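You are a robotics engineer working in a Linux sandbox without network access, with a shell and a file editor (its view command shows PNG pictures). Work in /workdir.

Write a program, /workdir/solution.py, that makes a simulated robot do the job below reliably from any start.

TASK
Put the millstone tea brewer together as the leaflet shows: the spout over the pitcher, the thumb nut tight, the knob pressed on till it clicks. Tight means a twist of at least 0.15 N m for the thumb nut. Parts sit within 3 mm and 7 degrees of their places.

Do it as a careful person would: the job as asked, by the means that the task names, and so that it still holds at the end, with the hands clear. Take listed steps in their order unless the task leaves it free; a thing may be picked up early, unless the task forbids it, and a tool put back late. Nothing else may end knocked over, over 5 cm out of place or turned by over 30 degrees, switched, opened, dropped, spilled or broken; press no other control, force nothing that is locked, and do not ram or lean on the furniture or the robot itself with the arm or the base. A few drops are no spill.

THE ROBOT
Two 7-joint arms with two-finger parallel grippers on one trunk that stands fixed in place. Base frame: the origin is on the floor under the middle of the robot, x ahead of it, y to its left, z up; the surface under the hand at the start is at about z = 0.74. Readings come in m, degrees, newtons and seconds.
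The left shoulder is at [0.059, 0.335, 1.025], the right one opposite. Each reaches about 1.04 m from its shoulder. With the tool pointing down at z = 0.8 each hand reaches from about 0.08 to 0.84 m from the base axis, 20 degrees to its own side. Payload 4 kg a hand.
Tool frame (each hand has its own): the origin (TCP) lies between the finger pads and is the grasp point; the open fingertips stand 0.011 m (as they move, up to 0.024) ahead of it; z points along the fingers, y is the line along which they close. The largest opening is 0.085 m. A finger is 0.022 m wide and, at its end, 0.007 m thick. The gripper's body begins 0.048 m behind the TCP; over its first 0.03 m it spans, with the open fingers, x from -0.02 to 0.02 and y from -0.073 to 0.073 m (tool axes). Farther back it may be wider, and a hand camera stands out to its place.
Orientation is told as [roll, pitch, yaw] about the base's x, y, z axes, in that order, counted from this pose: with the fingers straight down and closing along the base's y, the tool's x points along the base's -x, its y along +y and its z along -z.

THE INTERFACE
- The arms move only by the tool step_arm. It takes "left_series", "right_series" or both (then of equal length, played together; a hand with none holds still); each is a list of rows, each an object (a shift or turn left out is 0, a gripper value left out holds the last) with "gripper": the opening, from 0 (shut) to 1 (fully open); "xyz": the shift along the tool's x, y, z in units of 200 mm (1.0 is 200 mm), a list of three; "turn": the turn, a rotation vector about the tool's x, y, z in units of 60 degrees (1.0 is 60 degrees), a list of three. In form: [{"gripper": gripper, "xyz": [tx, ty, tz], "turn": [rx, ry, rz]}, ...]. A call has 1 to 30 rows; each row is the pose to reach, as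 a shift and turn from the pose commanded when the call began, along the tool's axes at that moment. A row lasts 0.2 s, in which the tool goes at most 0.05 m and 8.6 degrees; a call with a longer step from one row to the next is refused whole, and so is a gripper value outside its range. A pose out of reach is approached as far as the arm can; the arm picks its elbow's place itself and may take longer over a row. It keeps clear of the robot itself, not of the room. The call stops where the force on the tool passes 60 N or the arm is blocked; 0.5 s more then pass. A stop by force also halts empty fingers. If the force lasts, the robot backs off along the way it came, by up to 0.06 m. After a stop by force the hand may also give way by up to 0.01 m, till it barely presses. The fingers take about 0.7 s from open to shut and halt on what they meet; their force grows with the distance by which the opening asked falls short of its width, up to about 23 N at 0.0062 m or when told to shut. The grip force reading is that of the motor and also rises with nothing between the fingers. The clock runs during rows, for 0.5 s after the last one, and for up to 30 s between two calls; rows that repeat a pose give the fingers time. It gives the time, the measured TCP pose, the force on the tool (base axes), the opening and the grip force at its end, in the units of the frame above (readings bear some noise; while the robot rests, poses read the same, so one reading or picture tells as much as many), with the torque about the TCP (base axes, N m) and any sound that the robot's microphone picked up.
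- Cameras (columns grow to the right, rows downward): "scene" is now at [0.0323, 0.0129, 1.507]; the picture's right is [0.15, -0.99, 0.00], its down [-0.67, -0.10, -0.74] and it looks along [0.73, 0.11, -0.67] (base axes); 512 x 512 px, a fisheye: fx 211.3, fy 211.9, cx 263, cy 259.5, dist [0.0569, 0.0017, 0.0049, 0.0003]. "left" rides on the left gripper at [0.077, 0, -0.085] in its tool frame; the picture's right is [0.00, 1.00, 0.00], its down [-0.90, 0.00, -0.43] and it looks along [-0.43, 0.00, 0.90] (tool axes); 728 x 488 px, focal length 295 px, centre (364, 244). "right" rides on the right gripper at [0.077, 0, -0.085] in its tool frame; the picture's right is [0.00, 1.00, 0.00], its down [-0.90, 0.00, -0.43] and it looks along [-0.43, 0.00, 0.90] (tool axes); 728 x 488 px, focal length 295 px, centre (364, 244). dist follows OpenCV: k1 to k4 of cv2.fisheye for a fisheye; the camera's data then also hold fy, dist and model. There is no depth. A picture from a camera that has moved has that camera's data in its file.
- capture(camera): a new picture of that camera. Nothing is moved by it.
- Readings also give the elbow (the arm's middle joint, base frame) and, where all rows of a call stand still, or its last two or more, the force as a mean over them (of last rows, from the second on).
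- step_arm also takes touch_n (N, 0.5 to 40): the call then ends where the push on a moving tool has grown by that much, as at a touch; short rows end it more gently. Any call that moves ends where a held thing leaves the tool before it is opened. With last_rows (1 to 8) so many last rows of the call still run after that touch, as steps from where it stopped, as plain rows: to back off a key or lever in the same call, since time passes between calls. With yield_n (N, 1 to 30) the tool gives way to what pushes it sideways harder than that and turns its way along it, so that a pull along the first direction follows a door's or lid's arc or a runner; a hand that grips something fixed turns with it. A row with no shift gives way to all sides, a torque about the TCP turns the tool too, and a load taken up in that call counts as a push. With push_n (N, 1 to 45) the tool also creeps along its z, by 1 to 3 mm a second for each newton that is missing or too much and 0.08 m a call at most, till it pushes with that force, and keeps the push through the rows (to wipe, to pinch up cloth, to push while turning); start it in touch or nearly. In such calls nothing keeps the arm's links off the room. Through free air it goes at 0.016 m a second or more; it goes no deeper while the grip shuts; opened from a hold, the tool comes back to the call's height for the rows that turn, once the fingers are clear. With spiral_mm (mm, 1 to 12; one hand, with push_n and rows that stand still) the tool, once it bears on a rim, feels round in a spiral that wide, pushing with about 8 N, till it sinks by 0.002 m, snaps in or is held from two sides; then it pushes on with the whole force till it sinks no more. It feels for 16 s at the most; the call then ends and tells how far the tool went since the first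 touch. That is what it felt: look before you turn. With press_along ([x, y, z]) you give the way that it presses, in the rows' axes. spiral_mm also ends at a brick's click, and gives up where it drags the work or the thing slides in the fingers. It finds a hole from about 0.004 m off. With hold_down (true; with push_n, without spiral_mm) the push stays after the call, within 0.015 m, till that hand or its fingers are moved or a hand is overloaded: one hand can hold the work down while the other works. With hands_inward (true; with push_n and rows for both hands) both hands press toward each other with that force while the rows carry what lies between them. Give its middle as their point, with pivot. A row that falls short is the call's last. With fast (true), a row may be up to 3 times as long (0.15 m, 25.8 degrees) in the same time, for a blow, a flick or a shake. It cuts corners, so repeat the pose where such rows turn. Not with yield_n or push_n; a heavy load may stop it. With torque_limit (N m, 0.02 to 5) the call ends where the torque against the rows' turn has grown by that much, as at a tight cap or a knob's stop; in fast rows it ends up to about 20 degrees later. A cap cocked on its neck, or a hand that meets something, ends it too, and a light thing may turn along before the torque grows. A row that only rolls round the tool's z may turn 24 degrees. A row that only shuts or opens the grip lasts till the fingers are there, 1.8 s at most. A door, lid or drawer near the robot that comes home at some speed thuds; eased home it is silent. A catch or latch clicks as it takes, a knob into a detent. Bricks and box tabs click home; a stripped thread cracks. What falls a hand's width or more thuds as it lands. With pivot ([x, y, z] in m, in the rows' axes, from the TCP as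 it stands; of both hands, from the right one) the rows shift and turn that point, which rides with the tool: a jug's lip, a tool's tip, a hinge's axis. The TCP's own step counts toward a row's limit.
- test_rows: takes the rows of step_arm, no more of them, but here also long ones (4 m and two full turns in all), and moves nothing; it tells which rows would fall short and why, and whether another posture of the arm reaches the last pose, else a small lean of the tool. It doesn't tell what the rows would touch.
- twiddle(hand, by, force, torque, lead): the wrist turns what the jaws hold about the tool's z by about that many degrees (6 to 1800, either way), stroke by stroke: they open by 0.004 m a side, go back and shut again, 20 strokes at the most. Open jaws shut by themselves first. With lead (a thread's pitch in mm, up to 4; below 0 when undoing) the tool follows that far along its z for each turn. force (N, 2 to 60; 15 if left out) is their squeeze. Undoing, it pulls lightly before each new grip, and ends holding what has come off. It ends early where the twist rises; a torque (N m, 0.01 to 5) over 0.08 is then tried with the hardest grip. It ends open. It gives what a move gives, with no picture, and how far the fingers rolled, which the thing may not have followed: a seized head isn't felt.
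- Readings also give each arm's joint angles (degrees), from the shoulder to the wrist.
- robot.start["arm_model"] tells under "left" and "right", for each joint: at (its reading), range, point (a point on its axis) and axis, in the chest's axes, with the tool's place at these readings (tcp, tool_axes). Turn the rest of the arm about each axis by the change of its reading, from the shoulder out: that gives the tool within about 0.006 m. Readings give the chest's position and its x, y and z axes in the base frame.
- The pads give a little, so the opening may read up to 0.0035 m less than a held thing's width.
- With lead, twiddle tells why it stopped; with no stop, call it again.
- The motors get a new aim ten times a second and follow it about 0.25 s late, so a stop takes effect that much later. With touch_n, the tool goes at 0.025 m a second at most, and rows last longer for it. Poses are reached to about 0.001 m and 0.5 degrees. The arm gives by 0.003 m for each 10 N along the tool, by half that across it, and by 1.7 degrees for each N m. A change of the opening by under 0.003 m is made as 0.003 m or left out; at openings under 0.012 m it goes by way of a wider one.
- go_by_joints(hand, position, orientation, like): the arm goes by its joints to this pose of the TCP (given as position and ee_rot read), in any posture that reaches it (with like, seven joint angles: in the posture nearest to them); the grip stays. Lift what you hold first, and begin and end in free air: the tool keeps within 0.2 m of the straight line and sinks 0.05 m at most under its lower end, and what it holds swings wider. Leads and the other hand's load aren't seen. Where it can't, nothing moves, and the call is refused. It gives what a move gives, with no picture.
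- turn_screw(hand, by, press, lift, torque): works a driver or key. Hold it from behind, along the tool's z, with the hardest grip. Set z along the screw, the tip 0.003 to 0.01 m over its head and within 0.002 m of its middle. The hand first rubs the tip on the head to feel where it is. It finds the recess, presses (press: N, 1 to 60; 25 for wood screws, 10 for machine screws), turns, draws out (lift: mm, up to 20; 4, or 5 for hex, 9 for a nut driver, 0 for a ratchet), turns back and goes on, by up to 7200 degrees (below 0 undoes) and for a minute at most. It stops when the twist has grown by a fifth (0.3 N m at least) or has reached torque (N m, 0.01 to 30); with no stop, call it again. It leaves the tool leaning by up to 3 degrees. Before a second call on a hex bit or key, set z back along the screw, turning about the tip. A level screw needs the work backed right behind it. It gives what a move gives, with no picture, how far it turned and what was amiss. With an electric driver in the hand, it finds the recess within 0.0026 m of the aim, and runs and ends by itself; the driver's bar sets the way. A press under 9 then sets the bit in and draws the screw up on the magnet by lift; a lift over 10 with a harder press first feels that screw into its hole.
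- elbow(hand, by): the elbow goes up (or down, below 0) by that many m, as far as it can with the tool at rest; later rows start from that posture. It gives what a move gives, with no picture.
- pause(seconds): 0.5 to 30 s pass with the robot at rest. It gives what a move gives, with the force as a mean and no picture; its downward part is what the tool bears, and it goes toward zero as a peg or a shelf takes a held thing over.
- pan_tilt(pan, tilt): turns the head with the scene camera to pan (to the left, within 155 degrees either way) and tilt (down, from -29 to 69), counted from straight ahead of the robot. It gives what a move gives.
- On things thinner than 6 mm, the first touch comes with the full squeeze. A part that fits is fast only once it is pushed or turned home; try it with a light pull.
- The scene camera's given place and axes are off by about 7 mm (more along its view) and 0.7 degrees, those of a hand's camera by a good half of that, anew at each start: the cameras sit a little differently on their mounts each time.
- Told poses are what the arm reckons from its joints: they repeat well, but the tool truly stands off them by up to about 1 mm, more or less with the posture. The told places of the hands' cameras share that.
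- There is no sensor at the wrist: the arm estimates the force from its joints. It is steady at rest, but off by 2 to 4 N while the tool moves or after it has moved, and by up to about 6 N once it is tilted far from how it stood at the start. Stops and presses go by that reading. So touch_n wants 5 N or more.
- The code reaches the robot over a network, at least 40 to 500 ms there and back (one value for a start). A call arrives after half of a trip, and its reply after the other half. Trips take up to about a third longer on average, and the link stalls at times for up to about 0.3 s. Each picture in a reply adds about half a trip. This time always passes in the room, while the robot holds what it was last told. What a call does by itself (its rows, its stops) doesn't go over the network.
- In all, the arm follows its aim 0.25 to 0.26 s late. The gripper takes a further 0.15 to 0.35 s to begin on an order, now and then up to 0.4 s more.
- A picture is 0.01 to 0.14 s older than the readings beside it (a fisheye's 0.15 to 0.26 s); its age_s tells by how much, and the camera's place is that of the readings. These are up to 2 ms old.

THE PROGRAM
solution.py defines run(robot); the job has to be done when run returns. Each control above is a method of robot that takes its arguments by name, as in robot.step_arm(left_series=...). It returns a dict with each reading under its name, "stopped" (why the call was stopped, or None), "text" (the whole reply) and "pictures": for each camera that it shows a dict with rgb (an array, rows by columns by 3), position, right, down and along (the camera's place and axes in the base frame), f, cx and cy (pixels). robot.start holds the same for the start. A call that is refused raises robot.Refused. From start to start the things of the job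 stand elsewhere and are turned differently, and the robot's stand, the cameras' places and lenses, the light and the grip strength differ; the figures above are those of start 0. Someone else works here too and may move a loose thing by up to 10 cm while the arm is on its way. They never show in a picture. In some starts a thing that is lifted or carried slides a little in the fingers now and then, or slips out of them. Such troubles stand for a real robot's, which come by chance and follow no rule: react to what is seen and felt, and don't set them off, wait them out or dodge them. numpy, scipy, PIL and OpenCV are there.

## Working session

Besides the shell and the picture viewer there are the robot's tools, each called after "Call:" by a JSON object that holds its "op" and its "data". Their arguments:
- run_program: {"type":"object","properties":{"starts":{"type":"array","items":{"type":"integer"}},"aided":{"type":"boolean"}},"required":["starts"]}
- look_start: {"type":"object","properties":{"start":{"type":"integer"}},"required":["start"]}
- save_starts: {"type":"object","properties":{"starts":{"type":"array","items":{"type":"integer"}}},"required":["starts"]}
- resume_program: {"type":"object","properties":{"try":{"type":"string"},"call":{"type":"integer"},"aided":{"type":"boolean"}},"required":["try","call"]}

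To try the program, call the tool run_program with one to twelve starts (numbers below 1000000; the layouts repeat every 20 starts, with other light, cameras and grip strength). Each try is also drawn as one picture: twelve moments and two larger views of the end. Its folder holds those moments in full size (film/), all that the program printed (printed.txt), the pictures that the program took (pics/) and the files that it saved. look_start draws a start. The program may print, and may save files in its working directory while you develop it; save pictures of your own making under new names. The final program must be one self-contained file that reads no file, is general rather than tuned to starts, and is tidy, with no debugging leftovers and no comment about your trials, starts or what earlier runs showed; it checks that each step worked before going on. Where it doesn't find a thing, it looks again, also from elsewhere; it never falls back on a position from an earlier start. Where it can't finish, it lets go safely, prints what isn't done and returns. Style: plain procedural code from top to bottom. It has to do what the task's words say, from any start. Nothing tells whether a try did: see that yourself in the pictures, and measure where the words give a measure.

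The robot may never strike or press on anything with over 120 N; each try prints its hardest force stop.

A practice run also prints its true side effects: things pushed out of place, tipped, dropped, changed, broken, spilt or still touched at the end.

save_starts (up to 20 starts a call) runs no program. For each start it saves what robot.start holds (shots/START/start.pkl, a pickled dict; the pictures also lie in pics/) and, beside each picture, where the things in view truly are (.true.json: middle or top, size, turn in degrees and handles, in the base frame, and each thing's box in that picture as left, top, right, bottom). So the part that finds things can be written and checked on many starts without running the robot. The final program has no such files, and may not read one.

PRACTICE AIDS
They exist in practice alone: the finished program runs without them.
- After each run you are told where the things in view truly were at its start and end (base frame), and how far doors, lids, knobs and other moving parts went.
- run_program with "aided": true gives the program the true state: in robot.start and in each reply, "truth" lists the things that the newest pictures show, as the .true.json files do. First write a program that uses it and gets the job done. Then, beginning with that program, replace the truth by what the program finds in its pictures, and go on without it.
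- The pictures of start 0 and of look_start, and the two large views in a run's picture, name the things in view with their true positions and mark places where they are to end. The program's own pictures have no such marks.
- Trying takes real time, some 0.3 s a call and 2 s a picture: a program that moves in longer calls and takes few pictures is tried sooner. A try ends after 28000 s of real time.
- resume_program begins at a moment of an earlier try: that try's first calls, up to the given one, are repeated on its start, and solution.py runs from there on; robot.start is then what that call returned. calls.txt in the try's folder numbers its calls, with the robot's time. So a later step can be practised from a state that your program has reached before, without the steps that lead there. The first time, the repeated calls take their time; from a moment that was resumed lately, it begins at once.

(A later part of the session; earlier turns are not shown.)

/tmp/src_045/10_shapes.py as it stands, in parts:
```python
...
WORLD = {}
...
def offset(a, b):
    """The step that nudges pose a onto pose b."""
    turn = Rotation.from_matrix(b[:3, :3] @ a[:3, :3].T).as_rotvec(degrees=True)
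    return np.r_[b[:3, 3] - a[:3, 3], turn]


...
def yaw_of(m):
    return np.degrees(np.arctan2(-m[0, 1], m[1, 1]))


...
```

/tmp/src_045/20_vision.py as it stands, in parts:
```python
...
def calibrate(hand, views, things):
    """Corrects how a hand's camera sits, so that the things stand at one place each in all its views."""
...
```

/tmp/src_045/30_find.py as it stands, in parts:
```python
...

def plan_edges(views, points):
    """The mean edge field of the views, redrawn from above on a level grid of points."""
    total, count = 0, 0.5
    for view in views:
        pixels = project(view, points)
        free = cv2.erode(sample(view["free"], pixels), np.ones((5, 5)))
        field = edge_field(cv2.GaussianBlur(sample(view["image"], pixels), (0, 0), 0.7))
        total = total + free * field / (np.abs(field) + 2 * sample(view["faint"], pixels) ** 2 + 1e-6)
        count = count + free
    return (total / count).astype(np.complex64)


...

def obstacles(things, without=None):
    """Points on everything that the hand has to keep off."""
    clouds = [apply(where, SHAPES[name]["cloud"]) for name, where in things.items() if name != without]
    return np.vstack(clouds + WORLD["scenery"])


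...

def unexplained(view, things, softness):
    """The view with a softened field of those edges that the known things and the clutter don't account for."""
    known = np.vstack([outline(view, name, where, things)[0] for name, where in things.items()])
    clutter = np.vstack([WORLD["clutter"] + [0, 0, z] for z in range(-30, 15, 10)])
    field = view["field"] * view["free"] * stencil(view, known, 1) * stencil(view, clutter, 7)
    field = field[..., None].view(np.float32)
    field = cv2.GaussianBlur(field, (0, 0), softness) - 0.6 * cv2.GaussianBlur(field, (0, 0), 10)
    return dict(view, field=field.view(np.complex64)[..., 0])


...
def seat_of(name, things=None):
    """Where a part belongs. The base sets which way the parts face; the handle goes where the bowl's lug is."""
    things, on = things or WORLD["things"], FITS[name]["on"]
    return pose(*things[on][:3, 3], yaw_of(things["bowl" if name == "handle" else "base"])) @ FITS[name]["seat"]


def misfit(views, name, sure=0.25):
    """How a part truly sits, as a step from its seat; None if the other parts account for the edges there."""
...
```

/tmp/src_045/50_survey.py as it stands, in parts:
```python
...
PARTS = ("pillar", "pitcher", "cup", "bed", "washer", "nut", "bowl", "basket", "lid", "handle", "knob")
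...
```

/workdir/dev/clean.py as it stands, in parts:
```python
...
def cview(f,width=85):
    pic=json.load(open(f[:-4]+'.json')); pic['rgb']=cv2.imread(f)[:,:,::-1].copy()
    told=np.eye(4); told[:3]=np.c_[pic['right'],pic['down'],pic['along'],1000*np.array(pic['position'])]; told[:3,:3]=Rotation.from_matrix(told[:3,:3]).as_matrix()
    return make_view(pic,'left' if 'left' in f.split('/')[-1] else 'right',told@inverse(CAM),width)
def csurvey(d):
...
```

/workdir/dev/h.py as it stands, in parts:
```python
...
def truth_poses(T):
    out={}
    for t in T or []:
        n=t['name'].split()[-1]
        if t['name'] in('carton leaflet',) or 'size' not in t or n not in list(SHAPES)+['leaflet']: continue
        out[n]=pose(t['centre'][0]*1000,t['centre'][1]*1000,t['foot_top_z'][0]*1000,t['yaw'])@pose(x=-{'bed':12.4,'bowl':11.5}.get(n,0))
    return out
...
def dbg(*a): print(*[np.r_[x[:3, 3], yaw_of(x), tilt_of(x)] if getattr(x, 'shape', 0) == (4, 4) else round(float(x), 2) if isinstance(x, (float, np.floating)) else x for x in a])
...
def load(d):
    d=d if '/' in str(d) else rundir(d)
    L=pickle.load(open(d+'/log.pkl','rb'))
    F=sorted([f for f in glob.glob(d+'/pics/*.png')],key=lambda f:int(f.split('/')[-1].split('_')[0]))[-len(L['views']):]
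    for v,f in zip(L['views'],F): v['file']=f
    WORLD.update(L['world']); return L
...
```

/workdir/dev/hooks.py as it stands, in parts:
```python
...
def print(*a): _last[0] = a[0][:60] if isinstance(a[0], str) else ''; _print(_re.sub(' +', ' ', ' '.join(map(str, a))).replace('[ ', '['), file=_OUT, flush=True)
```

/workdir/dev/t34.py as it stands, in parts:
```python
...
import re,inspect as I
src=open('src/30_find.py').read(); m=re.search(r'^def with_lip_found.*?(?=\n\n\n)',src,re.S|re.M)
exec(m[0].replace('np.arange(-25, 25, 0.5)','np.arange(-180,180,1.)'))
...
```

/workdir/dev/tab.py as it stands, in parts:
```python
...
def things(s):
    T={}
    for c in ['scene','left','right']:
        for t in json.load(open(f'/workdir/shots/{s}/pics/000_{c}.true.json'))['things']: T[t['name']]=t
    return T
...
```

View /workdir/pics/z212.png

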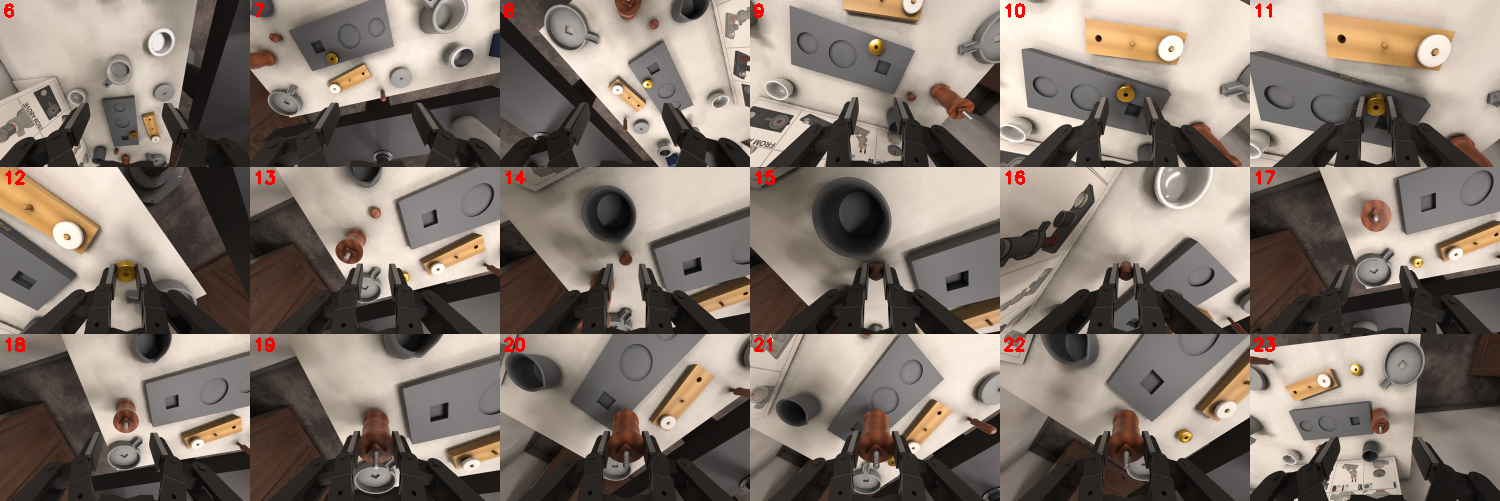

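View /workdir/pics/z216.png

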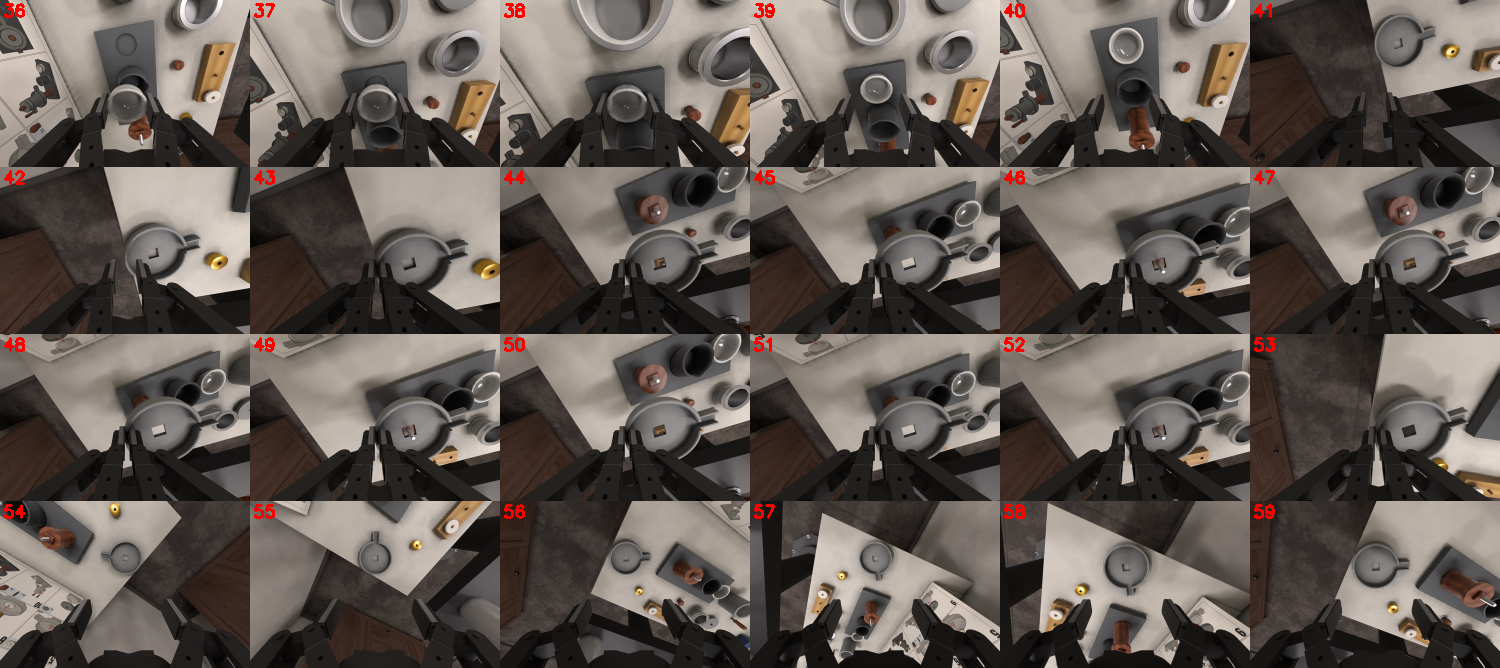

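View /workdir/runs/045_start210/film.png

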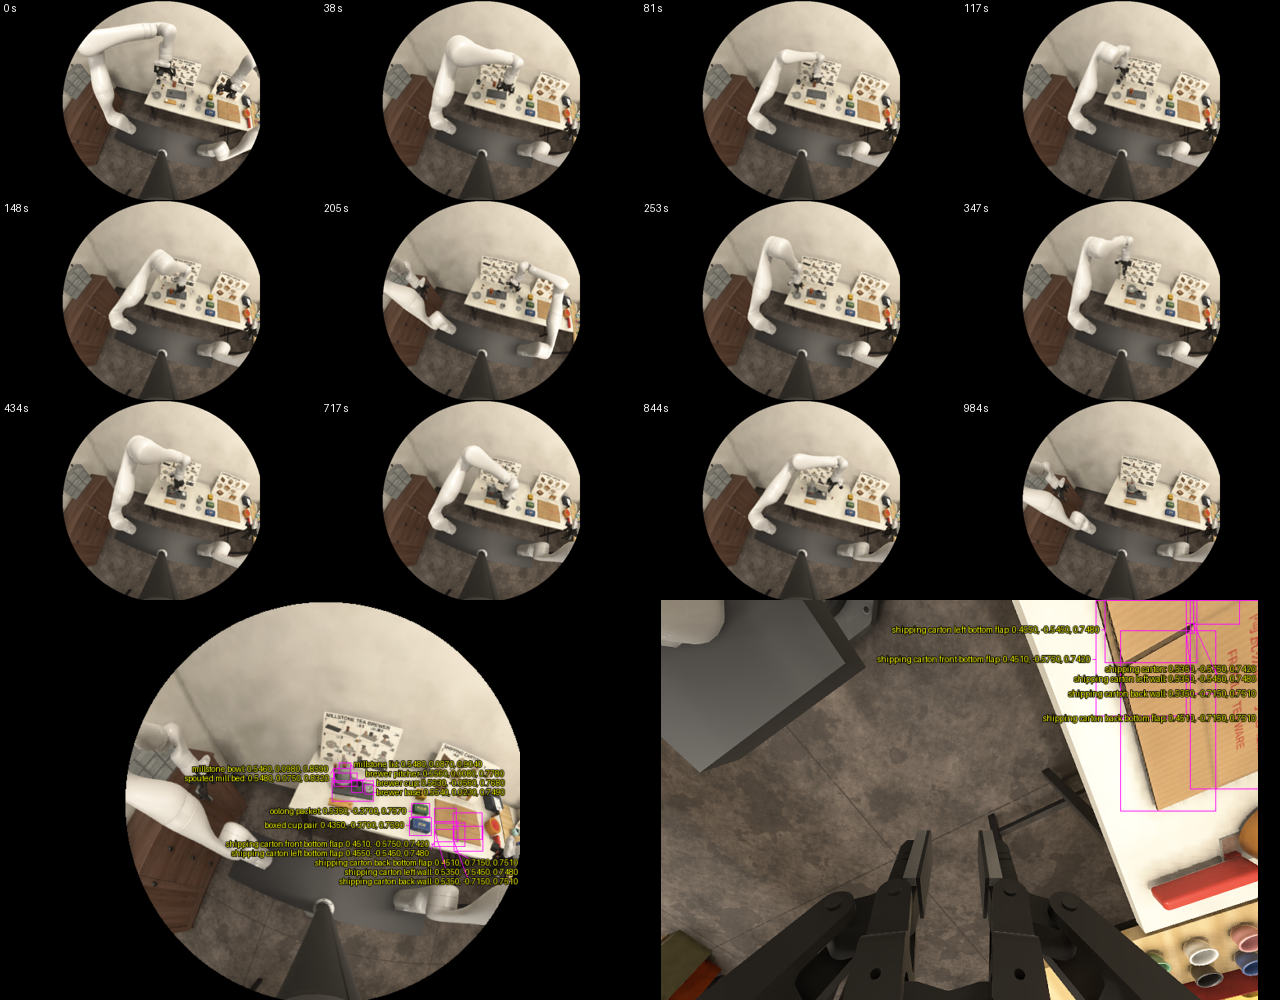

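```bash
cd /workdir; cat > dev/t69.py <<'EOF'
exec(open('/workdir/dev/h.py').read())
import re
R=[]
for d in sorted(glob.glob('runs/04[24]_*')+glob.glob('runs/03[26]_*')):
    L=pickle.load(open(d+'/log.pkl','rb')); T={}
    M={m[0]:m for m in L['marks']}
    if 'cup' not in M: continue
    W=pickle.loads(M['cup'][2])['things']
    for s in L['views']:
        if s['n']<=M['cup'][1]: T.update(truth_poses(s['truth']))
    txt=open(d+'/dbg.txt').read().split('MARK pitcher')[1].split('MARK cup')[0]
    m=np.array(re.findall(r'inspect pitcher \[(.*?)\]',txt)[-1].split(),float)[5]
    R.append((m,offset(seat_of('pitcher',T),T['pitcher'])[5]))
R=np.array(R); print(np.round(R.T,1)); print(R.std(0),R.mean(0),(R[:,0]-R[:,1]).std())
EOF
python3 dev/t69.py
cat > dev/t70.py <<'EOF'
exec(open('/workdir/dev/clean.py').read())
F=csurvey('runs/045_start215'); things=WORLD['things']
for n in PARTS: things[n]=seat_of(n); WORLD['done'].append(n)
V=[cview(f) for f in F[-4:]]; print([v['hand'] for v in V], yaw_of(things['base']))
if V[0]['hand']=='right': calibrate('right',V,things)
misfit(V,'pitcher')
EOF
python3 dev/t70.py; grep -h "inspect pitcher" runs/04[0]_*/dbg.txt runs/03[38]_*/dbg.txt | awk -F'[][]' '{n=split($2,a," "); if (substr($1,2,3)+0<330) printf "%s ", a[n]}'
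```

```text
[[ 3.   0.1  3.6  2.4 -3.8  2.   0.4 -0.4 -3.9  1.9 -0.2  2.8  5.4  3.7  2.3  2.3  3.1  0.8  4.5  5.2  1.   2.5 -3.5 -1.   0.6  3.4  3.7 -1.2 -2.5  4.2  0.3 -1.8  1.7  1.5 -2.2]
 [ 1.  -1.   2.  -0.  -2.  -0.  -1.   2.  -0.   2.   2.   4.   2.   3.   1.   3.   2.  -1.   1.   3.   2.   1.  -1.  -1.   2.   2.   2.  -1.   1.  -0.  -0.   0.  -0.   1.  -1. ]]
[2.5  1.46] [1.2  0.86] 1.9702356639317486
['left', 'left', 'left', 'left'] -92.3514081245965
askew [-0.8   0.24 -4.31 -0.76  1.4   5.42] 0.46 0.39
inspect pitcher [ 0.66  2.06  1.01  2.94 -0.85  3.91] 0.61 0.32 
2.9 0.2 -1.9 1.3 7.6 4.7 -4.3 0.3 1.6 4.2 5.2 0.2 2.4 1.4 1.3 4.1 4.3 2.5 2.6 1.7 0.1 2.5 -1.4 5.5 2.5 5. -0.9 1.3 0.3 0.6 -0. 4.1 1.8 1.8 -1. 0.1 3.5 1.7 
```

```bash
cd /workdir; python3 - <<'EOF'
import re
p='src/30_find.py'; s=open(p).read()
a=s.index('def obstacles('); b=s.index('def unexplained(')
block=s[a:b]; s=s[:a]+s[b:]
k=s.index('def plan_edges('); open(p,'w').write(s[:k]+block+s[k:])
EOF
dev/final.sh; diff <(sort solution.py) <(sort /tmp/final_045.py) && echo "same lines, only reordered"; cp solution.py /tmp/final_046.py; grep -n "#" solution.py | grep -v -- "-----"
```

```text
unused set()
2037 lines
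same lines, only reordered
15:# What the program knows: the robot, its last readings, each camera's correction,
16:# where the things are, and which parts have been put in place.
81:# A shape stands on z = 0. It is a profile (r, z) turned about z, plus boxes (x0, x1, y0, y1, z0, z1),
82:# less pockets (boxes) and bores (x, r, z0, z1). "period" is the turn after which it looks the same.
126:# For each part: what it goes on, its seat there, how deep it enters, how high on it the fingertips go,
127:# and its width between the pads. "girths" are the heights at which leaning fingers can take it, "wall" is
128:# the radius of a wall that it is taken by, "shun" the angle that the pads keep from its lip, spout or lug,
129:# "proud" how high it rests before it is screwed or pressed home, and "short" how high it is let go where a push
130:# would rock the brewer.
562:# The level circles (radius, height) by which each part is first picked out.
1471:# Where on the pads a part may be held: how far to the side of their middle, and how far behind their tips.
```

Call:
{"op": "run_program", "data": {"starts": [221,222,224,225,226,227,228,229,232,236]}}

```text
start 221: the program ran to its end; ended at 1028 s after 585 calls; force stops 0; side effects: none; picture: runs/046_start221/film.png
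truly, at the start (base frame, m): brewer base middle [0.514, 0.036, 0.749], turned -37.0 degrees; brewer pillar middle [0.475, 0.243, 0.788], turned -151.0 degrees; brewer pitcher middle [0.416, 0.168, 0.764], turned -61.0 degrees; brewer cup middle [0.654, 0.061, 0.754], turned -47.0 degrees; spouted mill bed middle [0.303, 0.111, 0.75], turned 22.0 degrees; nylon washer middle [0.443, -0.053, 0.768], turned 120.0 degrees; millstone bowl middle [0.693, -0.035, 0.771], turned 133.0 degrees; crank handle middle [0.603, 0.085, 0.766], turned -133.0 degrees; infuser basket middle [0.637, -0.207, 0.758], turned -42.0 degrees; millstone lid middle [0.715, -0.137, 0.752], turned 44.0 degrees; thumb nut middle [0.34, 0.154, 0.746], turned -30.0 degrees; lid knob middle [0.359, 0.196, 0.75], turned -35.0 degrees; brewer leaflet middle [0.686, 0.198, 0.886], turned -45.0 degrees; parts holder middle [0.464, -0.09, 0.757], turned -60.0 degrees; boxed cup pair middle [0.746, -0.343, 0.759], turned -45.0 degrees; oolong packet middle [0.817, -0.272, 0.757], turned -41.0 degrees
truly, at the end (base frame, m): brewer base middle [0.514, 0.036, 0.749], turned -37.0 degrees; brewer pitcher middle [0.527, 0.027, 0.778], turned -126.0 degrees; brewer cup middle [0.578, -0.011, 0.768], turned -10.0 degrees; spouted mill bed middle [0.473, 0.068, 0.832], turned -36.0 degrees; millstone bowl middle [0.454, 0.081, 0.859], turned 144.0 degrees; crank handle middle [0.428, 0.1, 0.894], turned -146.0 degrees; infuser basket middle [0.463, 0.074, 0.88], turned -14.0 degrees; millstone lid middle [0.463, 0.074, 0.904], turned 79.0 degrees; lid knob middle [0.463, 0.074, 0.918], turned -42.0 degrees
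truly, parts that move: shipping carton left bottom flap turns from 90 (shut) to 0 (open) degrees: 0 at the start, 0 to 0 on the way, 0 at the end
the fingers did not close on the bed; trying again
The brewer is put together.

start 222: the program ran to its end; ended at 968 s after 538 calls; force stops 0; side effects: none; picture: runs/046_start222/film.png
truly, at the start (base frame, m): brewer base middle [0.508, 0.213, 0.749], turned -86.0 degrees; brewer pillar middle [0.606, 0.28, 0.788], turned -15.0 degrees; brewer pitcher middle [0.59, 0.404, 0.764], turned -26.0 degrees; brewer cup middle [0.608, 0.111, 0.754], turned 89.0 degrees; spouted mill bed middle [0.354, 0.39, 0.75], turned -83.0 degrees; nylon washer middle [0.397, 0.27, 0.768], turned 88.0 degrees; millstone bowl middle [0.567, -0.021, 0.771], turned 111.0 degrees; crank handle middle [0.415, 0.036, 0.766], turned -85.0 degrees; infuser basket middle [0.354, 0.104, 0.758], turned 105.0 degrees; millstone lid middle [0.37, -0.029, 0.752], turned 133.0 degrees; thumb nut middle [0.343, 0.209, 0.746], turned 146.0 degrees; lid knob middle [0.478, 0.403, 0.75], turned -117.0 degrees; boxed caddy middle [0.585, -0.22, 0.76], turned -86.0 degrees; oolong packet middle [0.485, -0.22, 0.757], turned -86.0 degrees; boxed cup pair middle [0.385, -0.22, 0.759], turned -90.0 degrees; parts holder middle [0.395, 0.228, 0.757], turned -92.0 degrees
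truly, at the end (base frame, m): brewer base middle [0.508, 0.213, 0.749], turned -86.0 degrees; brewer pillar middle [0.503, 0.277, 0.796], turned 4.0 degrees; brewer pitcher middle [0.509, 0.197, 0.778], turned -174.0 degrees; brewer cup middle [0.513, 0.134, 0.768], turned 143.0 degrees; spouted mill bed middle [0.504, 0.265, 0.832], turned -86.0 degrees; millstone bowl middle [0.502, 0.289, 0.859], turned 94.0 degrees; crank handle middle [0.5, 0.321, 0.894], turned -49.0 degrees; millstone lid middle [0.504, 0.277, 0.904], turned 177.0 degrees; lid knob middle [0.504, 0.277, 0.918], turned -162.0 degrees; shipping carton back bottom flap middle [0.401, -0.565, 0.751], turned to 0.0 degrees (shut 90.0, open 0.0); shipping carton front bottom flap middle [0.401, -0.425, 0.742], turned to 0.0 degrees (shut 90.0, open 0.0); shipping carton back wall middle [0.485, -0.565, 0.751], turned to 178.0 degrees (shut 90.0, open 0.0); shipping carton left bottom flap middle [0.405, -0.395, 0.748], turned to 0.0 degrees (shut 90.0, open 0.0); red tape gun middle [0.479, -0.79, 0.769], turned 0.0 degrees; shipping carton left wall middle [0.485, -0.395, 0.748], turned to 2.0 degrees (shut 90.0, open 0.0); shipping carton back top flap middle [0.569, -0.565, 0.751], turned to 0.0 degrees (shut 90.0, open 0.0)
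truly, parts that move: shipping carton back bottom flap turns from 90 (shut) to 0 (open) degrees: 0 at the start, 0 to 0 on the way, 0 at the end; shipping carton front bottom flap turns from 90 (shut) to 0 (open) degrees: 0 at the start, 0 to 0 on the way, 0 at the end; shipping carton back wall turns from 90 (shut) to 0 (open) degrees: 178 at the start, 178 to 178 on the way, 178 at the end; shipping carton left bottom flap turns from 90 (shut) to 0 (open) degrees: 0 at the start, 0 to 0 on the way, 0 at the end; shipping carton left wall turns from 90 (shut) to 0 (open) degrees: 2 at the start, 2 to 2 on the way, 2 at the end; shipping carton back top flap turns from 90 (shut) to 0 (open) degrees: 0 at the start, 0 to 0 on the way, 0 at the end
The brewer is put together.

start 224: the program ran to its end; ended at 1011 s after 535 calls; force stops 0; side effects: none; picture: runs/046_start224/film.png
truly, at the start (base frame, m): brewer base middle [0.515, 0.205, 0.749], turned -90.0 degrees; brewer pillar middle [0.519, 0.366, 0.788], turned 160.0 degrees; brewer pitcher middle [0.598, 0.396, 0.764], turned 71.0 degrees; brewer cup middle [0.539, 0.037, 0.754], turned 16.0 degrees; spouted mill bed middle [0.403, 0.393, 0.75], turned 86.0 degrees; nylon washer middle [0.391, 0.273, 0.768], turned 86.0 degrees; millstone bowl middle [0.573, -0.057, 0.771], turned -106.0 degrees; crank handle middle [0.539, 0.433, 0.766], turned 135.0 degrees; infuser basket middle [0.403, 0.075, 0.758], turned 75.0 degrees; millstone lid middle [0.372, -0.038, 0.752], turned -137.0 degrees; lid knob middle [0.606, 0.248, 0.75], turned 68.0 degrees; oolong packet middle [0.485, -0.22, 0.757], turned -86.0 degrees; boxed caddy middle [0.585, -0.22, 0.76], turned -86.0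 degrees; boxed cup pair middle [0.385, -0.22, 0.759], turned -90.0 degrees; brewer leaflet middle [0.722, 0.169, 0.886], turned -88.0 degrees; shipping carton left wall middle [0.485, -0.395, 0.748], turned to 2.0 degrees (shut 90.0, open 0.0)
truly, at the end (base frame, m): brewer base middle [0.515, 0.205, 0.749], turned -90.0 degrees; brewer pillar middle [0.515, 0.269, 0.796], turned -180.0 degrees; brewer pitcher middle [0.514, 0.189, 0.778], turned 179.0 degrees; brewer cup middle [0.515, 0.125, 0.768], turned 24.0 degrees; spouted mill bed middle [0.514, 0.257, 0.832], turned -90.0 degrees; millstone bowl middle [0.515, 0.281, 0.859], turned 90.0 degrees; crank handle middle [0.515, 0.314, 0.894], turned 115.0 degrees; millstone lid middle [0.516, 0.269, 0.904], turned -101.0 degrees; lid knob middle [0.516, 0.269, 0.918], turned 95.0 degrees; shipping carton back bottom flap middle [0.401, -0.565, 0.751], turned to 0.0 degrees (shut 90.0, open 0.0); shipping carton front bottom flap middle [0.401, -0.425, 0.742], turned to 0.0 degrees (shut 90.0, open 0.0); shipping carton back wall middle [0.485, -0.565, 0.751], turned to 178.0 degrees (shut 90.0, open 0.0); shipping carton left bottom flap middle [0.405, -0.395, 0.748], turned to 0.0 degrees (shut 90.0, open 0.0); red tape gun middle [0.479, -0.789, 0.769], turned 0.0 degrees; shipping carton left wall middle [0.485, -0.395, 0.748], turned to 2.0 degrees (shut 90.0, open 0.0); shipping carton back top flap middle [0.569, -0.565, 0.751], turned to 0.0 degrees (shut 90.0, open 0.0)
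truly, parts that move: shipping carton left wall turns from 90 (shut) to 0 (open) degrees: 2 at the start, 2 to 2 on the way, 2 at the end; shipping carton left top flap turns from 90 (shut) to 0 (open) degrees: 0 at the start, 0 to 0 on the way, 0 at the end; shipping carton back bottom flap turns from 90 (shut) to 0 (open) degrees: 0 at the start, 0 to 0 on the way, 0 at the end; shipping carton front bottom flap turns from 90 (shut) to 0 (open) degrees: 0 at the start, 0 to 0 on the way, 0 at the end; shipping carton back wall turns from 90 (shut) to 0 (open) degrees: 178 at the start, 178 to 178 on the way, 178 at the end; shipping carton left bottom flap turns from 90 (shut) to 0 (open) degrees: 0 at the start, 0 to 0 on the way, 0 at the end; shipping carton back top flap turns from 90 (shut) to 0 (open) degrees: 0 at the start, 0 to 0 on the way, 0 at the end
The brewer is put together.

start 225: the program ran to its end; ended at 1169 s after 619 calls; force stops 0; side effects: none; picture: runs/046_start225/film.png
truly, at the start (base frame, m): brewer base middle [0.467, 0.145, 0.749], turned -89.0 degrees; brewer pillar middle [0.489, 0.38, 0.788], turned -50.0 degrees; brewer pitcher middle [0.499, 0.305, 0.764], turned 6.0 degrees; brewer cup middle [0.567, 0.059, 0.754], turned -8.0 degrees; spouted mill bed middle [0.333, 0.323, 0.75], turned 74.0 degrees; nylon washer middle [0.335, 0.217, 0.768], turned 90.0 degrees; millstone bowl middle [0.494, -0.097, 0.771], turned -84.0 degrees; crank handle middle [0.575, 0.2, 0.766], turned 170.0 degrees; infuser basket middle [0.3, 0.026, 0.758], turned 28.0 degrees; millstone lid middle [0.381, -0.127, 0.752], turned 92.0 degrees; thumb nut middle [0.419, 0.103, 0.764], turned 1.0 degrees; lid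 knob middle [0.386, 0.15, 0.75], turned 28.0 degrees; brewer leaflet middle [0.68, 0.137, 0.886], turned -90.0 degrees; parts holder middle [0.335, 0.175, 0.757], turned -90.0 degrees; oolong packet middle [0.435, -0.27, 0.757], turned -86.0 degrees; boxed caddy middle [0.535, -0.27, 0.76], turned -86.0 degrees
truly, at the end (base frame, m): brewer base middle [0.467, 0.145, 0.749], turned -89.0 degrees; brewer pitcher middle [0.468, 0.13, 0.778], turned -177.0 degrees; brewer cup middle [0.469, 0.065, 0.768], turned 46.0 degrees; spouted mill bed middle [0.466, 0.197, 0.832], turned -88.0 degrees; millstone bowl middle [0.465, 0.221, 0.859], turned 91.0 degrees; crank handle middle [0.465, 0.253, 0.894], turned -74.0 degrees; millstone lid middle [0.467, 0.209, 0.904], turned 135.0 degrees; lid knob middle [0.467, 0.209, 0.918], turned 30.0 degrees; shipping carton back bottom flap middle [0.351, -0.615, 0.751], turned to 0.0 degrees (shut 90.0, open 0.0); shipping carton front bottom flap middle [0.351, -0.475, 0.742], turned to 0.0 degrees (shut 90.0, open 0.0); shipping carton back wall middle [0.435, -0.615, 0.751], turned to 178.0 degrees (shut 90.0, open 0.0); shipping carton left bottom flap middle [0.355, -0.445, 0.748], turned to 0.0 degrees (shut 90.0, open 0.0); shipping carton left wall middle [0.435, -0.445, 0.748], turned to 2.0 degrees (shut 90.0, open 0.0); shipping carton back top flap middle [0.519, -0.615, 0.751], turned to 0.0 degrees (shut 90.0, open 0.0); red tape gun middle [0.429, -0.84, 0.769], turned 0.0 degrees; shipping carton left top flap middle [0.515, -0.445, 0.748], turned to 0.0 degrees (shut 90.0, open 0.0)
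truly, parts that move: shipping carton back bottom flap turns from 90 (shut) to 0 (open) degrees: 0 at the start, 0 to 0 on the way, 0 at the end; shipping carton front bottom flap turns from 90 (shut) to 0 (open) degrees: 0 at the start, 0 to 0 on the way, 0 at the end; shipping carton back wall turns from 90 (shut) to 0 (open) degrees: 178 at the start, 178 to 178 on the way, 178 at the end; shipping carton left bottom flap turns from 90 (shut) to 0 (open) degrees: 0 at the start, 0 to 0 on the way, 0 at the end; shipping carton left wall turns from 90 (shut) to 0 (open) degrees: 2 at the start, 2 to 2 on the way, 2 at the end; shipping carton back top flap turns from 90 (shut) to 0 (open) degrees: 0 at the start, 0 to 0 on the way, 0 at the end; shipping carton left top flap turns from 90 (shut) to 0 (open) degrees: 0 at the start, 0 to 0 on the way, 0 at the end
The brewer is put together.

start 226: the program ran to its end; ended at 1256 s after 741 calls; force stops 0; side effects: none; picture: runs/046_start226/film.png
truly, at the start (base frame, m): brewer base middle [0.459, 0.028, 0.749], turned -94.0 degrees; brewer pillar middle [0.487, 0.181, 0.788], turned 0.0 degrees; brewer pitcher middle [0.502, 0.274, 0.764], turned 122.0 degrees; brewer cup middle [0.562, -0.102, 0.754], turned 88.0 degrees; spouted mill bed middle [0.347, 0.242, 0.75], turned 80.0 degrees; nylon washer middle [0.308, 0.109, 0.768], turned 102.0 degrees; millstone bowl middle [0.526, -0.225, 0.771], turned -124.0 degrees; crank handle middle [0.371, 0.139, 0.766], turned -13.0 degrees; infuser basket middle [0.321, -0.054, 0.758], turned 83.0 degrees; millstone lid middle [0.367, -0.15, 0.752], turned 1.0 degrees; thumb nut middle [0.429, 0.28, 0.746], turned -22.0 degrees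; lid knob middle [0.418, -0.233, 0.75], turned -3.0 degrees; boxed caddy middle [0.535, -0.37, 0.76], turned -86.0 degrees; oolong packet middle [0.435, -0.37, 0.757], turned -86.0 degrees; boxed cup pair middle [0.335, -0.37, 0.759], turned -90.0 degrees; shipping carton left top flap middle [0.515, -0.545, 0.748], turned to 0.0 degrees (shut 90.0, open 0.0)
truly, at the end (base frame, m): brewer base middle [0.459, 0.028, 0.749], turned -94.0 degrees; brewer pitcher middle [0.458, 0.012, 0.778], turned 174.0 degrees; brewer cup middle [0.453, -0.051, 0.768], turned 135.0 degrees; spouted mill bed middle [0.463, 0.08, 0.832], turned -92.0 degrees; millstone bowl middle [0.464, 0.104, 0.859], turned 85.0 degrees; crank handle middle [0.466, 0.136, 0.894], turned -77.0 degrees; millstone lid middle [0.462, 0.091, 0.904], turned 27.0 degrees; shipping carton front bottom flap middle [0.351, -0.575, 0.742], turned to 0.0 degrees (shut 90.0, open 0.0); shipping carton left bottom flap middle [0.355, -0.545, 0.748], turned to 0.0 degrees (shut 90.0, open 0.0); shipping carton back bottom flap middle [0.351, -0.715, 0.751], turned to 0.0 degrees (shut 90.0, open 0.0); shipping carton left wall middle [0.435, -0.545, 0.748], turned to 2.0 degrees (shut 90.0, open 0.0); shipping carton back wall middle [0.435, -0.715, 0.751], turned to 178.0 degrees (shut 90.0, open 0.0); boxed cup pair middle [0.335, -0.37, 0.759], turned -90.0 degrees; shipping carton left top flap middle [0.515, -0.545, 0.748], turned to 0.0 degrees (shut 90.0, open 0.0); shipping carton front top flap middle [0.519, -0.575, 0.742], turned to 0.0 degrees (shut 90.0, open 0.0); shipping carton back top flap middle [0.519, -0.715, 0.751], turned to 0.0 degrees (shut 90.0, open 0.0)
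truly, parts that move: shipping carton left top flap turns from 90 (shut) to 0 (open) degrees: 0 at the start, 0 to 0 on the way, 0 at the end; shipping carton front bottom flap turns from 90 (shut) to 0 (open) degrees: 0 at the start, 0 to 0 on the way, 0 at the end; shipping carton left bottom flap turns from 90 (shut) to 0 (open) degrees: 0 at the start, 0 to 0 on the way, 0 at the end; shipping carton back bottom flap turns from 90 (shut) to 0 (open) degrees: 0 at the start, 0 to 0 on the way, 0 at the end; shipping carton left wall turns from 90 (shut) to 0 (open) degrees: 2 at the start, 2 to 2 on the way, 2 at the end; shipping carton back wall turns from 90 (shut) to 0 (open) degrees: 178 at the start, 178 to 178 on the way, 178 at the end; shipping carton front top flap turns from 90 (shut) to 0 (open) degrees: 0 at the start, 0 to 0 on the way, 0 at the end; shipping carton back top flap turns from 90 (shut) to 0 (open) degrees: 0 at the start, 0 to 0 on the way, 0 at the end
the bed is not where it was; trying again
the basket slipped from the fingers; trying again
The brewer is put together.

start 227: the program ran to its end; ended at 948 s after 509 calls; force stops 0; side effects: none; picture: runs/046_start227/film.png
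truly, at the start (base frame, m): brewer base middle [0.404, 0.218, 0.749], turned -88.0 degrees; brewer pillar middle [0.503, 0.251, 0.788], turned 43.0 degrees; brewer pitcher middle [0.426, 0.401, 0.764], turned -149.0 degrees; brewer cup middle [0.466, 0.048, 0.754], turned 101.0 degrees; spouted mill bed middle [0.291, 0.409, 0.75], turned 90.0 degrees; nylon washer middle [0.299, 0.308, 0.768], turned 93.0 degrees; millstone bowl middle [0.477, -0.05, 0.771], turned 74.0 degrees; crank handle middle [0.296, 0.173, 0.766], turned 86.0 degrees; infuser basket middle [0.288, 0.111, 0.758], turned -27.0 degrees; millstone lid middle [0.389, 0.022, 0.752], turned 0.0 degrees; thumb nut middle [0.279, 0.026, 0.746], turned 48.0 degrees; lid knob middle [0.331, -0.009, 0.75], turned 0.0 degrees; boxed caddy middle [0.485, -0.22, 0.76], turned -86.0 degrees; brewer leaflet middle [0.626, 0.17, 0.886], turned -91.0 degrees; oolong packet middle [0.385, -0.22, 0.757], turned -86.0 degrees; parts holder middle [0.301, 0.266, 0.757], turned -87.0 degrees
truly, at the end (base frame, m): brewer base middle [0.404, 0.218, 0.749], turned -89.0 degrees; brewer pitcher middle [0.406, 0.202, 0.778], turned -178.0 degrees; brewer cup middle [0.406, 0.138, 0.768], turned 103.0 degrees; spouted mill bed middle [0.404, 0.27, 0.832], turned -88.0 degrees; millstone bowl middle [0.403, 0.294, 0.859], turned 92.0 degrees; crank handle middle [0.402, 0.326, 0.894], turned 111.0 degrees; millstone lid middle [0.404, 0.283, 0.904], turned 31.0 degrees; lid knob middle [0.404, 0.283, 0.918], turned 41.0 degrees; shipping carton back bottom flap middle [0.301, -0.565, 0.751], turned to 0.0 degrees (shut 90.0, open 0.0); shipping carton back wall middle [0.385, -0.565, 0.751], turned to 178.0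 degrees (shut 90.0, open 0.0); shipping carton front bottom flap middle [0.301, -0.425, 0.742], turned to 0.0 degrees (shut 90.0, open 0.0); shipping carton left bottom flap middle [0.305, -0.395, 0.748], turned to 0.0 degrees (shut 90.0, open 0.0); red tape gun middle [0.379, -0.79, 0.769], turned 0.0 degrees; shipping carton back top flap middle [0.469, -0.565, 0.751], turned to 0.0 degrees (shut 90.0, open 0.0); shipping carton middle [0.385, -0.425, 0.742], turned -90.0 degrees; shipping carton left wall middle [0.385, -0.395, 0.748], turned to 2.0 degrees (shut 90.0, open 0.0)
truly, parts that move: shipping carton back bottom flap turns from 90 (shut) to 0 (open) degrees: 0 at the start, 0 to 0 on the way, 0 at the end; shipping carton back wall turns from 90 (shut) to 0 (open) degrees: 178 at the start, 178 to 178 on the way, 178 at the end; shipping carton front bottom flap turns from 90 (shut) to 0 (open) degrees: 0 at the start, 0 to 0 on the way, 0 at the end; shipping carton left bottom flap turns from 90 (shut) to 0 (open) degrees: 0 at the start, 0 to 0 on the way, 0 at the end; shipping carton back top flap turns from 90 (shut) to 0 (open) degrees: 0 at the start, 0 to 0 on the way, 0 at the end; shipping carton left wall turns from 90 (shut) to 0 (open) degrees: 2 at the start, 2 to 2 on the way, 2 at the end
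The brewer is put together.

start 228: the program ran to its end; ended at 790 s after 531 calls; force stops 0; side effects: none; picture: runs/046_start228/film.png
truly, at the start (base frame, m): brewer base middle [0.387, 0.134, 0.749], turned -94.0 degrees; brewer pillar middle [0.397, 0.335, 0.788], turned -93.0 degrees; brewer pitcher middle [0.504, 0.326, 0.764], turned -98.0 degrees; brewer cup middle [0.492, 0.005, 0.754], turned 167.0 degrees; spouted mill bed middle [0.28, 0.354, 0.75], turned 86.0 degrees; nylon washer middle [0.286, 0.248, 0.768], turned 64.0 degrees; millstone bowl middle [0.529, -0.115, 0.771], turned -20.0 degrees; crank handle middle [0.477, 0.19, 0.766], turned -137.0 degrees; infuser basket middle [0.275, 0.057, 0.758], turned 72.0 degrees; millstone lid middle [0.415, -0.129, 0.752], turned -154.0 degrees; thumb nut middle [0.271, -0.043, 0.746], turned 149.0 degrees; lid knob middle [0.496, 0.264, 0.75], turned -20.0 degrees; brewer leaflet middle [0.625, 0.155, 0.886], turned -90.0 degrees; boxed caddy middle [0.485, -0.27, 0.76], turned -86.0 degrees; oolong packet middle [0.385, -0.27, 0.757], turned -86.0 degrees; boxed cup pair middle [0.285, -0.27, 0.759], turned -90.0 degrees
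truly, at the end (base frame, m): brewer base middle [0.387, 0.134, 0.749], turned -94.0 degrees; brewer pitcher middle [0.386, 0.118, 0.778], turned 176.0 degrees; brewer cup middle [0.382, 0.055, 0.768], turned -146.0 degrees; spouted mill bed middle [0.39, 0.186, 0.832], turned -93.0 degrees; millstone bowl middle [0.392, 0.209, 0.859], turned 86.0 degrees; crank handle middle [0.395, 0.242, 0.894], turned -179.0 degrees; millstone lid middle [0.392, 0.197, 0.904], turned -129.0 degrees; lid knob middle [0.392, 0.197, 0.918], turned -34.0 degrees; shipping carton back bottom flap middle [0.301, -0.615, 0.751], turned to 0.0 degrees (shut 90.0, open 0.0); shipping carton back wall middle [0.385, -0.615, 0.751], turned to 178.0 degrees (shut 90.0, open 0.0); shipping carton front bottom flap middle [0.301, -0.475, 0.742], turned to 0.0 degrees (shut 90.0, open 0.0); shipping carton left bottom flap middle [0.305, -0.445, 0.748], turned to 0.0 degrees (shut 90.0, open 0.0); shipping carton middle [0.385, -0.475, 0.742], turned -90.0 degrees; shipping carton left wall middle [0.385, -0.445, 0.748], turned to 2.0 degrees (shut 90.0, open 0.0); shipping carton back top flap middle [0.469, -0.615, 0.751], turned to 0.0 degrees (shut 90.0, open 0.0); red tape gun middle [0.379, -0.84, 0.769], turned 0.0 degrees
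truly, parts that move: shipping carton back bottom flap turns from 90 (shut) to 0 (open) degrees: 0 at the start, 0 to 0 on the way, 0 at the end; shipping carton back wall turns from 90 (shut) to 0 (open) degrees: 178 at the start, 178 to 178 on the way, 178 at the end; shipping carton front bottom flap turns from 90 (shut) to 0 (open) degrees: 0 at the start, 0 to 0 on the way, 0 at the end; shipping carton left bottom flap turns from 90 (shut) to 0 (open) degrees: 0 at the start, 0 to 0 on the way, 0 at the end; shipping carton left wall turns from 90 (shut) to 0 (open) degrees: 2 at the start, 2 to 2 on the way, 2 at the end; shipping carton back top flap turns from 90 (shut) to 0 (open) degrees: 0 at the start, 0 to 0 on the way, 0 at the end
The brewer is put together.

start 229: the program ran to its end; ended at 925 s after 532 calls; force stops 0; side effects: none; picture: runs/046_start229/film.png
truly, at the start (base frame, m): brewer base middle [0.401, 0.081, 0.749], turned -93.0 degrees; brewer pillar middle [0.425, 0.298, 0.788], turned -125.0 degrees; brewer pitcher middle [0.501, 0.121, 0.764], turned -87.0 degrees; brewer cup middle [0.508, -0.004, 0.754], turned 83.0 degrees; spouted mill bed middle [0.313, 0.275, 0.75], turned -3.0 degrees; nylon washer middle [0.279, 0.171, 0.768], turned 89.0 degrees; millstone bowl middle [0.465, -0.135, 0.771], turned 28.0 degrees; crank handle middle [0.349, -0.205, 0.766], turned -132.0 degrees; infuser basket middle [0.276, 0.011, 0.758], turned 98.0 degrees; millstone lid middle [0.355, -0.141, 0.752], turned 89.0 degrees; thumb nut middle [0.222, 0.14, 0.746], turned -145.0 degrees; lid knob middle [0.517, 0.256, 0.75], turned -159.0 degrees; boxed caddy middle [0.485, -0.32, 0.76], turned -86.0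 degrees; oolong packet middle [0.385, -0.32, 0.757], turned -86.0 degrees; brewer leaflet middle [0.625, 0.105, 0.886], turned -90.0 degrees; carton leaflet middle [0.625, -0.545, 0.886], turned -90.0 degrees
truly, at the end (base frame, m): brewer base middle [0.401, 0.081, 0.749], turned -93.0 degrees; brewer pitcher middle [0.401, 0.065, 0.778], turned 178.0 degrees; brewer cup middle [0.397, 0.002, 0.768], turned 130.0 degrees; spouted mill bed middle [0.405, 0.133, 0.832], turned -93.0 degrees; millstone bowl middle [0.406, 0.156, 0.859], turned 87.0 degrees; crank handle middle [0.408, 0.189, 0.894], turned -88.0 degrees; millstone lid middle [0.405, 0.146, 0.904], turned 116.0 degrees; lid knob middle [0.405, 0.146, 0.918], turned -112.0 degrees; shipping carton back bottom flap middle [0.301, -0.665, 0.751], turned to 0.0 degrees (shut 90.0, open 0.0); shipping carton front bottom flap middle [0.301, -0.525, 0.742], turned to 0.0 degrees (shut 90.0, open 0.0); shipping carton left bottom flap middle [0.305, -0.495, 0.748], turned to 0.0 degrees (shut 90.0, open 0.0); shipping carton back wall middle [0.385, -0.665, 0.751], turned to 178.0 degrees (shut 90.0, open 0.0); shipping carton middle [0.385, -0.525, 0.742], turned -90.0 degrees; shipping carton left wall middle [0.385, -0.495, 0.748], turned to 2.0 degrees (shut 90.0, open 0.0); shipping carton back top flap middle [0.469, -0.665, 0.751], turned to 0.0 degrees (shut 90.0, open 0.0); shipping carton front top flap middle [0.469, -0.525, 0.742], turned to 0.0 degrees (shut 90.0, open 0.0)
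truly, parts that move: shipping carton back bottom flap turns from 90 (shut) to 0 (open) degrees: 0 at the start, 0 to 0 on the way, 0 at the end; shipping carton front bottom flap turns from 90 (shut) to 0 (open) degrees: 0 at the start, 0 to 0 on the way, 0 at the end; shipping carton left bottom flap turns from 90 (shut) to 0 (open) degrees: 0 at the start, 0 to 0 on the way, 0 at the end; shipping carton back wall turns from 90 (shut) to 0 (open) degrees: 178 at the start, 178 to 178 on the way, 178 at the end; shipping carton left wall turns from 90 (shut) to 0 (open) degrees: 2 at the start, 2 to 2 on the way, 2 at the end; shipping carton back top flap turns from 90 (shut) to 0 (open) degrees: 0 at the start, 0 to 0 on the way, 0 at the end; shipping carton front top flap turns from 90 (shut) to 0 (open) degrees: 0 at the start, 0 to 0 on the way, 0 at the end
The brewer is put together.

start 232: the program ran to its end; ended at 1003 s after 607 calls; force stops 0; side effects: none; picture: runs/046_start232/film.png
truly, at the start (base frame, m): brewer base middle [0.443, -0.018, 0.749], turned -88.0 degrees; brewer pillar middle [0.451, 0.192, 0.788], turned -145.0 degrees; brewer pitcher middle [0.552, 0.128, 0.764], turned 178.0 degrees; brewer cup middle [0.564, -0.149, 0.754], turned 100.0 degrees; spouted mill bed middle [0.322, 0.221, 0.75], turned -51.0 degrees; nylon washer middle [0.33, 0.048, 0.768], turned 103.0 degrees; millstone bowl middle [0.438, -0.219, 0.771], turned 41.0 degrees; crank handle middle [0.278, -0.075, 0.766], turned -10.0 degrees; infuser basket middle [0.333, -0.278, 0.758], turned -87.0 degrees; millstone lid middle [0.308, -0.135, 0.752], turned 163.0 degrees; thumb nut middle [0.408, 0.02, 0.764], turned -59.0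 degrees; lid knob middle [0.485, 0.137, 0.75], turned -5.0 degrees; boxed caddy middle [0.535, -0.42, 0.76], turned -86.0 degrees; oolong packet middle [0.435, -0.42, 0.757], turned -86.0 degrees; brewer leaflet middle [0.676, -0.001, 0.886], turned -89.0 degrees; parts holder middle [0.34, 0.007, 0.757], turned -77.0 degrees
truly, at the end (base frame, m): brewer base middle [0.443, -0.018, 0.749], turned -88.0 degrees; brewer pitcher middle [0.443, -0.035, 0.778], turned -177.0 degrees; brewer cup middle [0.445, -0.099, 0.768], turned 152.0 degrees; spouted mill bed middle [0.442, 0.034, 0.832], turned -86.0 degrees; millstone bowl middle [0.441, 0.057, 0.859], turned 92.0 degrees; crank handle middle [0.44, 0.09, 0.894], turned 20.0 degrees; millstone lid middle [0.44, 0.046, 0.904], turned -167.0 degrees; lid knob middle [0.44, 0.046, 0.918], turned -34.0 degrees; shipping carton left bottom flap middle [0.355, -0.595, 0.748], turned to 0.0 degrees (shut 90.0, open 0.0); shipping carton front bottom flap middle [0.351, -0.625, 0.742], turned to 0.0 degrees (shut 90.0, open 0.0); shipping carton back bottom flap middle [0.351, -0.765, 0.751], turned to 0.0 degrees (shut 90.0, open 0.0); boxed cup pair middle [0.335, -0.42, 0.759], turned -90.0 degrees; shipping carton left wall middle [0.435, -0.595, 0.748], turned to 2.0 degrees (shut 90.0, open 0.0); shipping carton middle [0.435, -0.625, 0.742], turned -90.0 degrees; shipping carton back wall middle [0.435, -0.765, 0.751], turned to 178.0 degrees (shut 90.0, open 0.0); oolong packet middle [0.435, -0.42, 0.757], turned -86.0 degrees
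truly, parts that move: shipping carton left bottom flap turns from 90 (shut) to 0 (open) degrees: 0 at the start, 0 to 0 on the way, 0 at the end; shipping carton front bottom flap turns from 90 (shut) to 0 (open) degrees: 0 at the start, 0 to 0 on the way, 0 at the end; shipping carton back bottom flap turns from 90 (shut) to 0 (open) degrees: 0 at the start, 0 to 0 on the way, 0 at the end; shipping carton left wall turns from 90 (shut) to 0 (open) degrees: 2 at the start, 2 to 2 on the way, 2 at the end; shipping carton back wall turns from 90 (shut) to 0 (open) degrees: 178 at the start, 178 to 178 on the way, 178 at the end
The brewer is put together.

start 236: the program ran to its end; ended at 1016 s after 577 calls; force stops 0; side effects: none; picture: runs/046_start236/film.png
truly, at the start (base frame, m): brewer base middle [0.515, 0.155, 0.749], turned -90.0 degrees; brewer pillar middle [0.53, 0.346, 0.788], turned 165.0 degrees; brewer pitcher middle [0.606, 0.358, 0.764], turned -177.0 degrees; brewer cup middle [0.614, 0.031, 0.754], turned 85.0 degrees; spouted mill bed middle [0.43, 0.367, 0.75], turned -86.0 degrees; nylon washer middle [0.354, 0.206, 0.768], turned 85.0 degrees; millstone bowl middle [0.514, -0.024, 0.771], turned -33.0 degrees; crank handle middle [0.453, -0.107, 0.766], turned 171.0 degrees; infuser basket middle [0.405, 0.042, 0.758], turned -174.0 degrees; millstone lid middle [0.399, -0.038, 0.752], turned -82.0 degrees; thumb nut middle [0.499, 0.183, 0.764], turned -85.0 degrees; lid knob middle [0.437, 0.165, 0.75], turned 124.0 degrees; oolong packet middle [0.485, -0.27, 0.757], turned -86.0 degrees; boxed caddy middle [0.585, -0.27, 0.76], turned -86.0 degrees; boxed cup pair middle [0.385, -0.27, 0.759],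 turned -90.0 degrees; brewer leaflet middle [0.727, 0.161, 0.886], turned -90.0 degrees
truly, at the end (base frame, m): brewer base middle [0.515, 0.155, 0.749], turned -90.0 degrees; brewer pitcher middle [0.515, 0.139, 0.778], turned -179.0 degrees; brewer cup middle [0.514, 0.074, 0.768], turned 135.0 degrees; spouted mill bed middle [0.516, 0.207, 0.832], turned -88.0 degrees; millstone bowl middle [0.515, 0.231, 0.859], turned 89.0 degrees; crank handle middle [0.516, 0.264, 0.894], turned -150.0 degrees; infuser basket middle [0.516, 0.219, 0.88], turned -144.0 degrees; millstone lid middle [0.515, 0.218, 0.904], turned -51.0 degrees; lid knob middle [0.515, 0.218, 0.918], turned -36.0 degrees; shipping carton back bottom flap middle [0.401, -0.615, 0.751], turned to 0.0 degrees (shut 90.0, open 0.0); shipping carton front bottom flap middle [0.401, -0.475, 0.742], turned to 0.0 degrees (shut 90.0, open 0.0); shipping carton left bottom flap middle [0.405, -0.445, 0.748], turned to 0.0 degrees (shut 90.0, open 0.0); shipping carton back wall middle [0.485, -0.615, 0.751], turned to 178.0 degrees (shut 90.0, open 0.0); shipping carton left wall middle [0.485, -0.445, 0.748], turned to 2.0 degrees (shut 90.0, open 0.0); shipping carton back top flap middle [0.569, -0.615, 0.751], turned to 0.0 degrees (shut 90.0, open 0.0); red tape gun middle [0.479, -0.84, 0.769], turned 0.0 degrees
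truly, parts that move: shipping carton back bottom flap turns from 90 (shut) to 0 (open) degrees: 0 at the start, 0 to 0 on the way, 0 at the end; shipping carton front bottom flap turns from 90 (shut) to 0 (open) degrees: 0 at the start, 0 to 0 on the way, 0 at the end; shipping carton left bottom flap turns from 90 (shut) to 0 (open) degrees: 0 at the start, 0 to 0 on the way, 0 at the end; shipping carton back wall turns from 90 (shut) to 0 (open) degrees: 178 at the start, 178 to 178 on the way, 178 at the end; shipping carton left wall turns from 90 (shut) to 0 (open) degrees: 2 at the start, 2 to 2 on the way, 2 at the end; shipping carton back top flap turns from 90 (shut) to 0 (open) degrees: 0 at the start, 0 to 0 on the way, 0 at the end
The brewer is put together.
```

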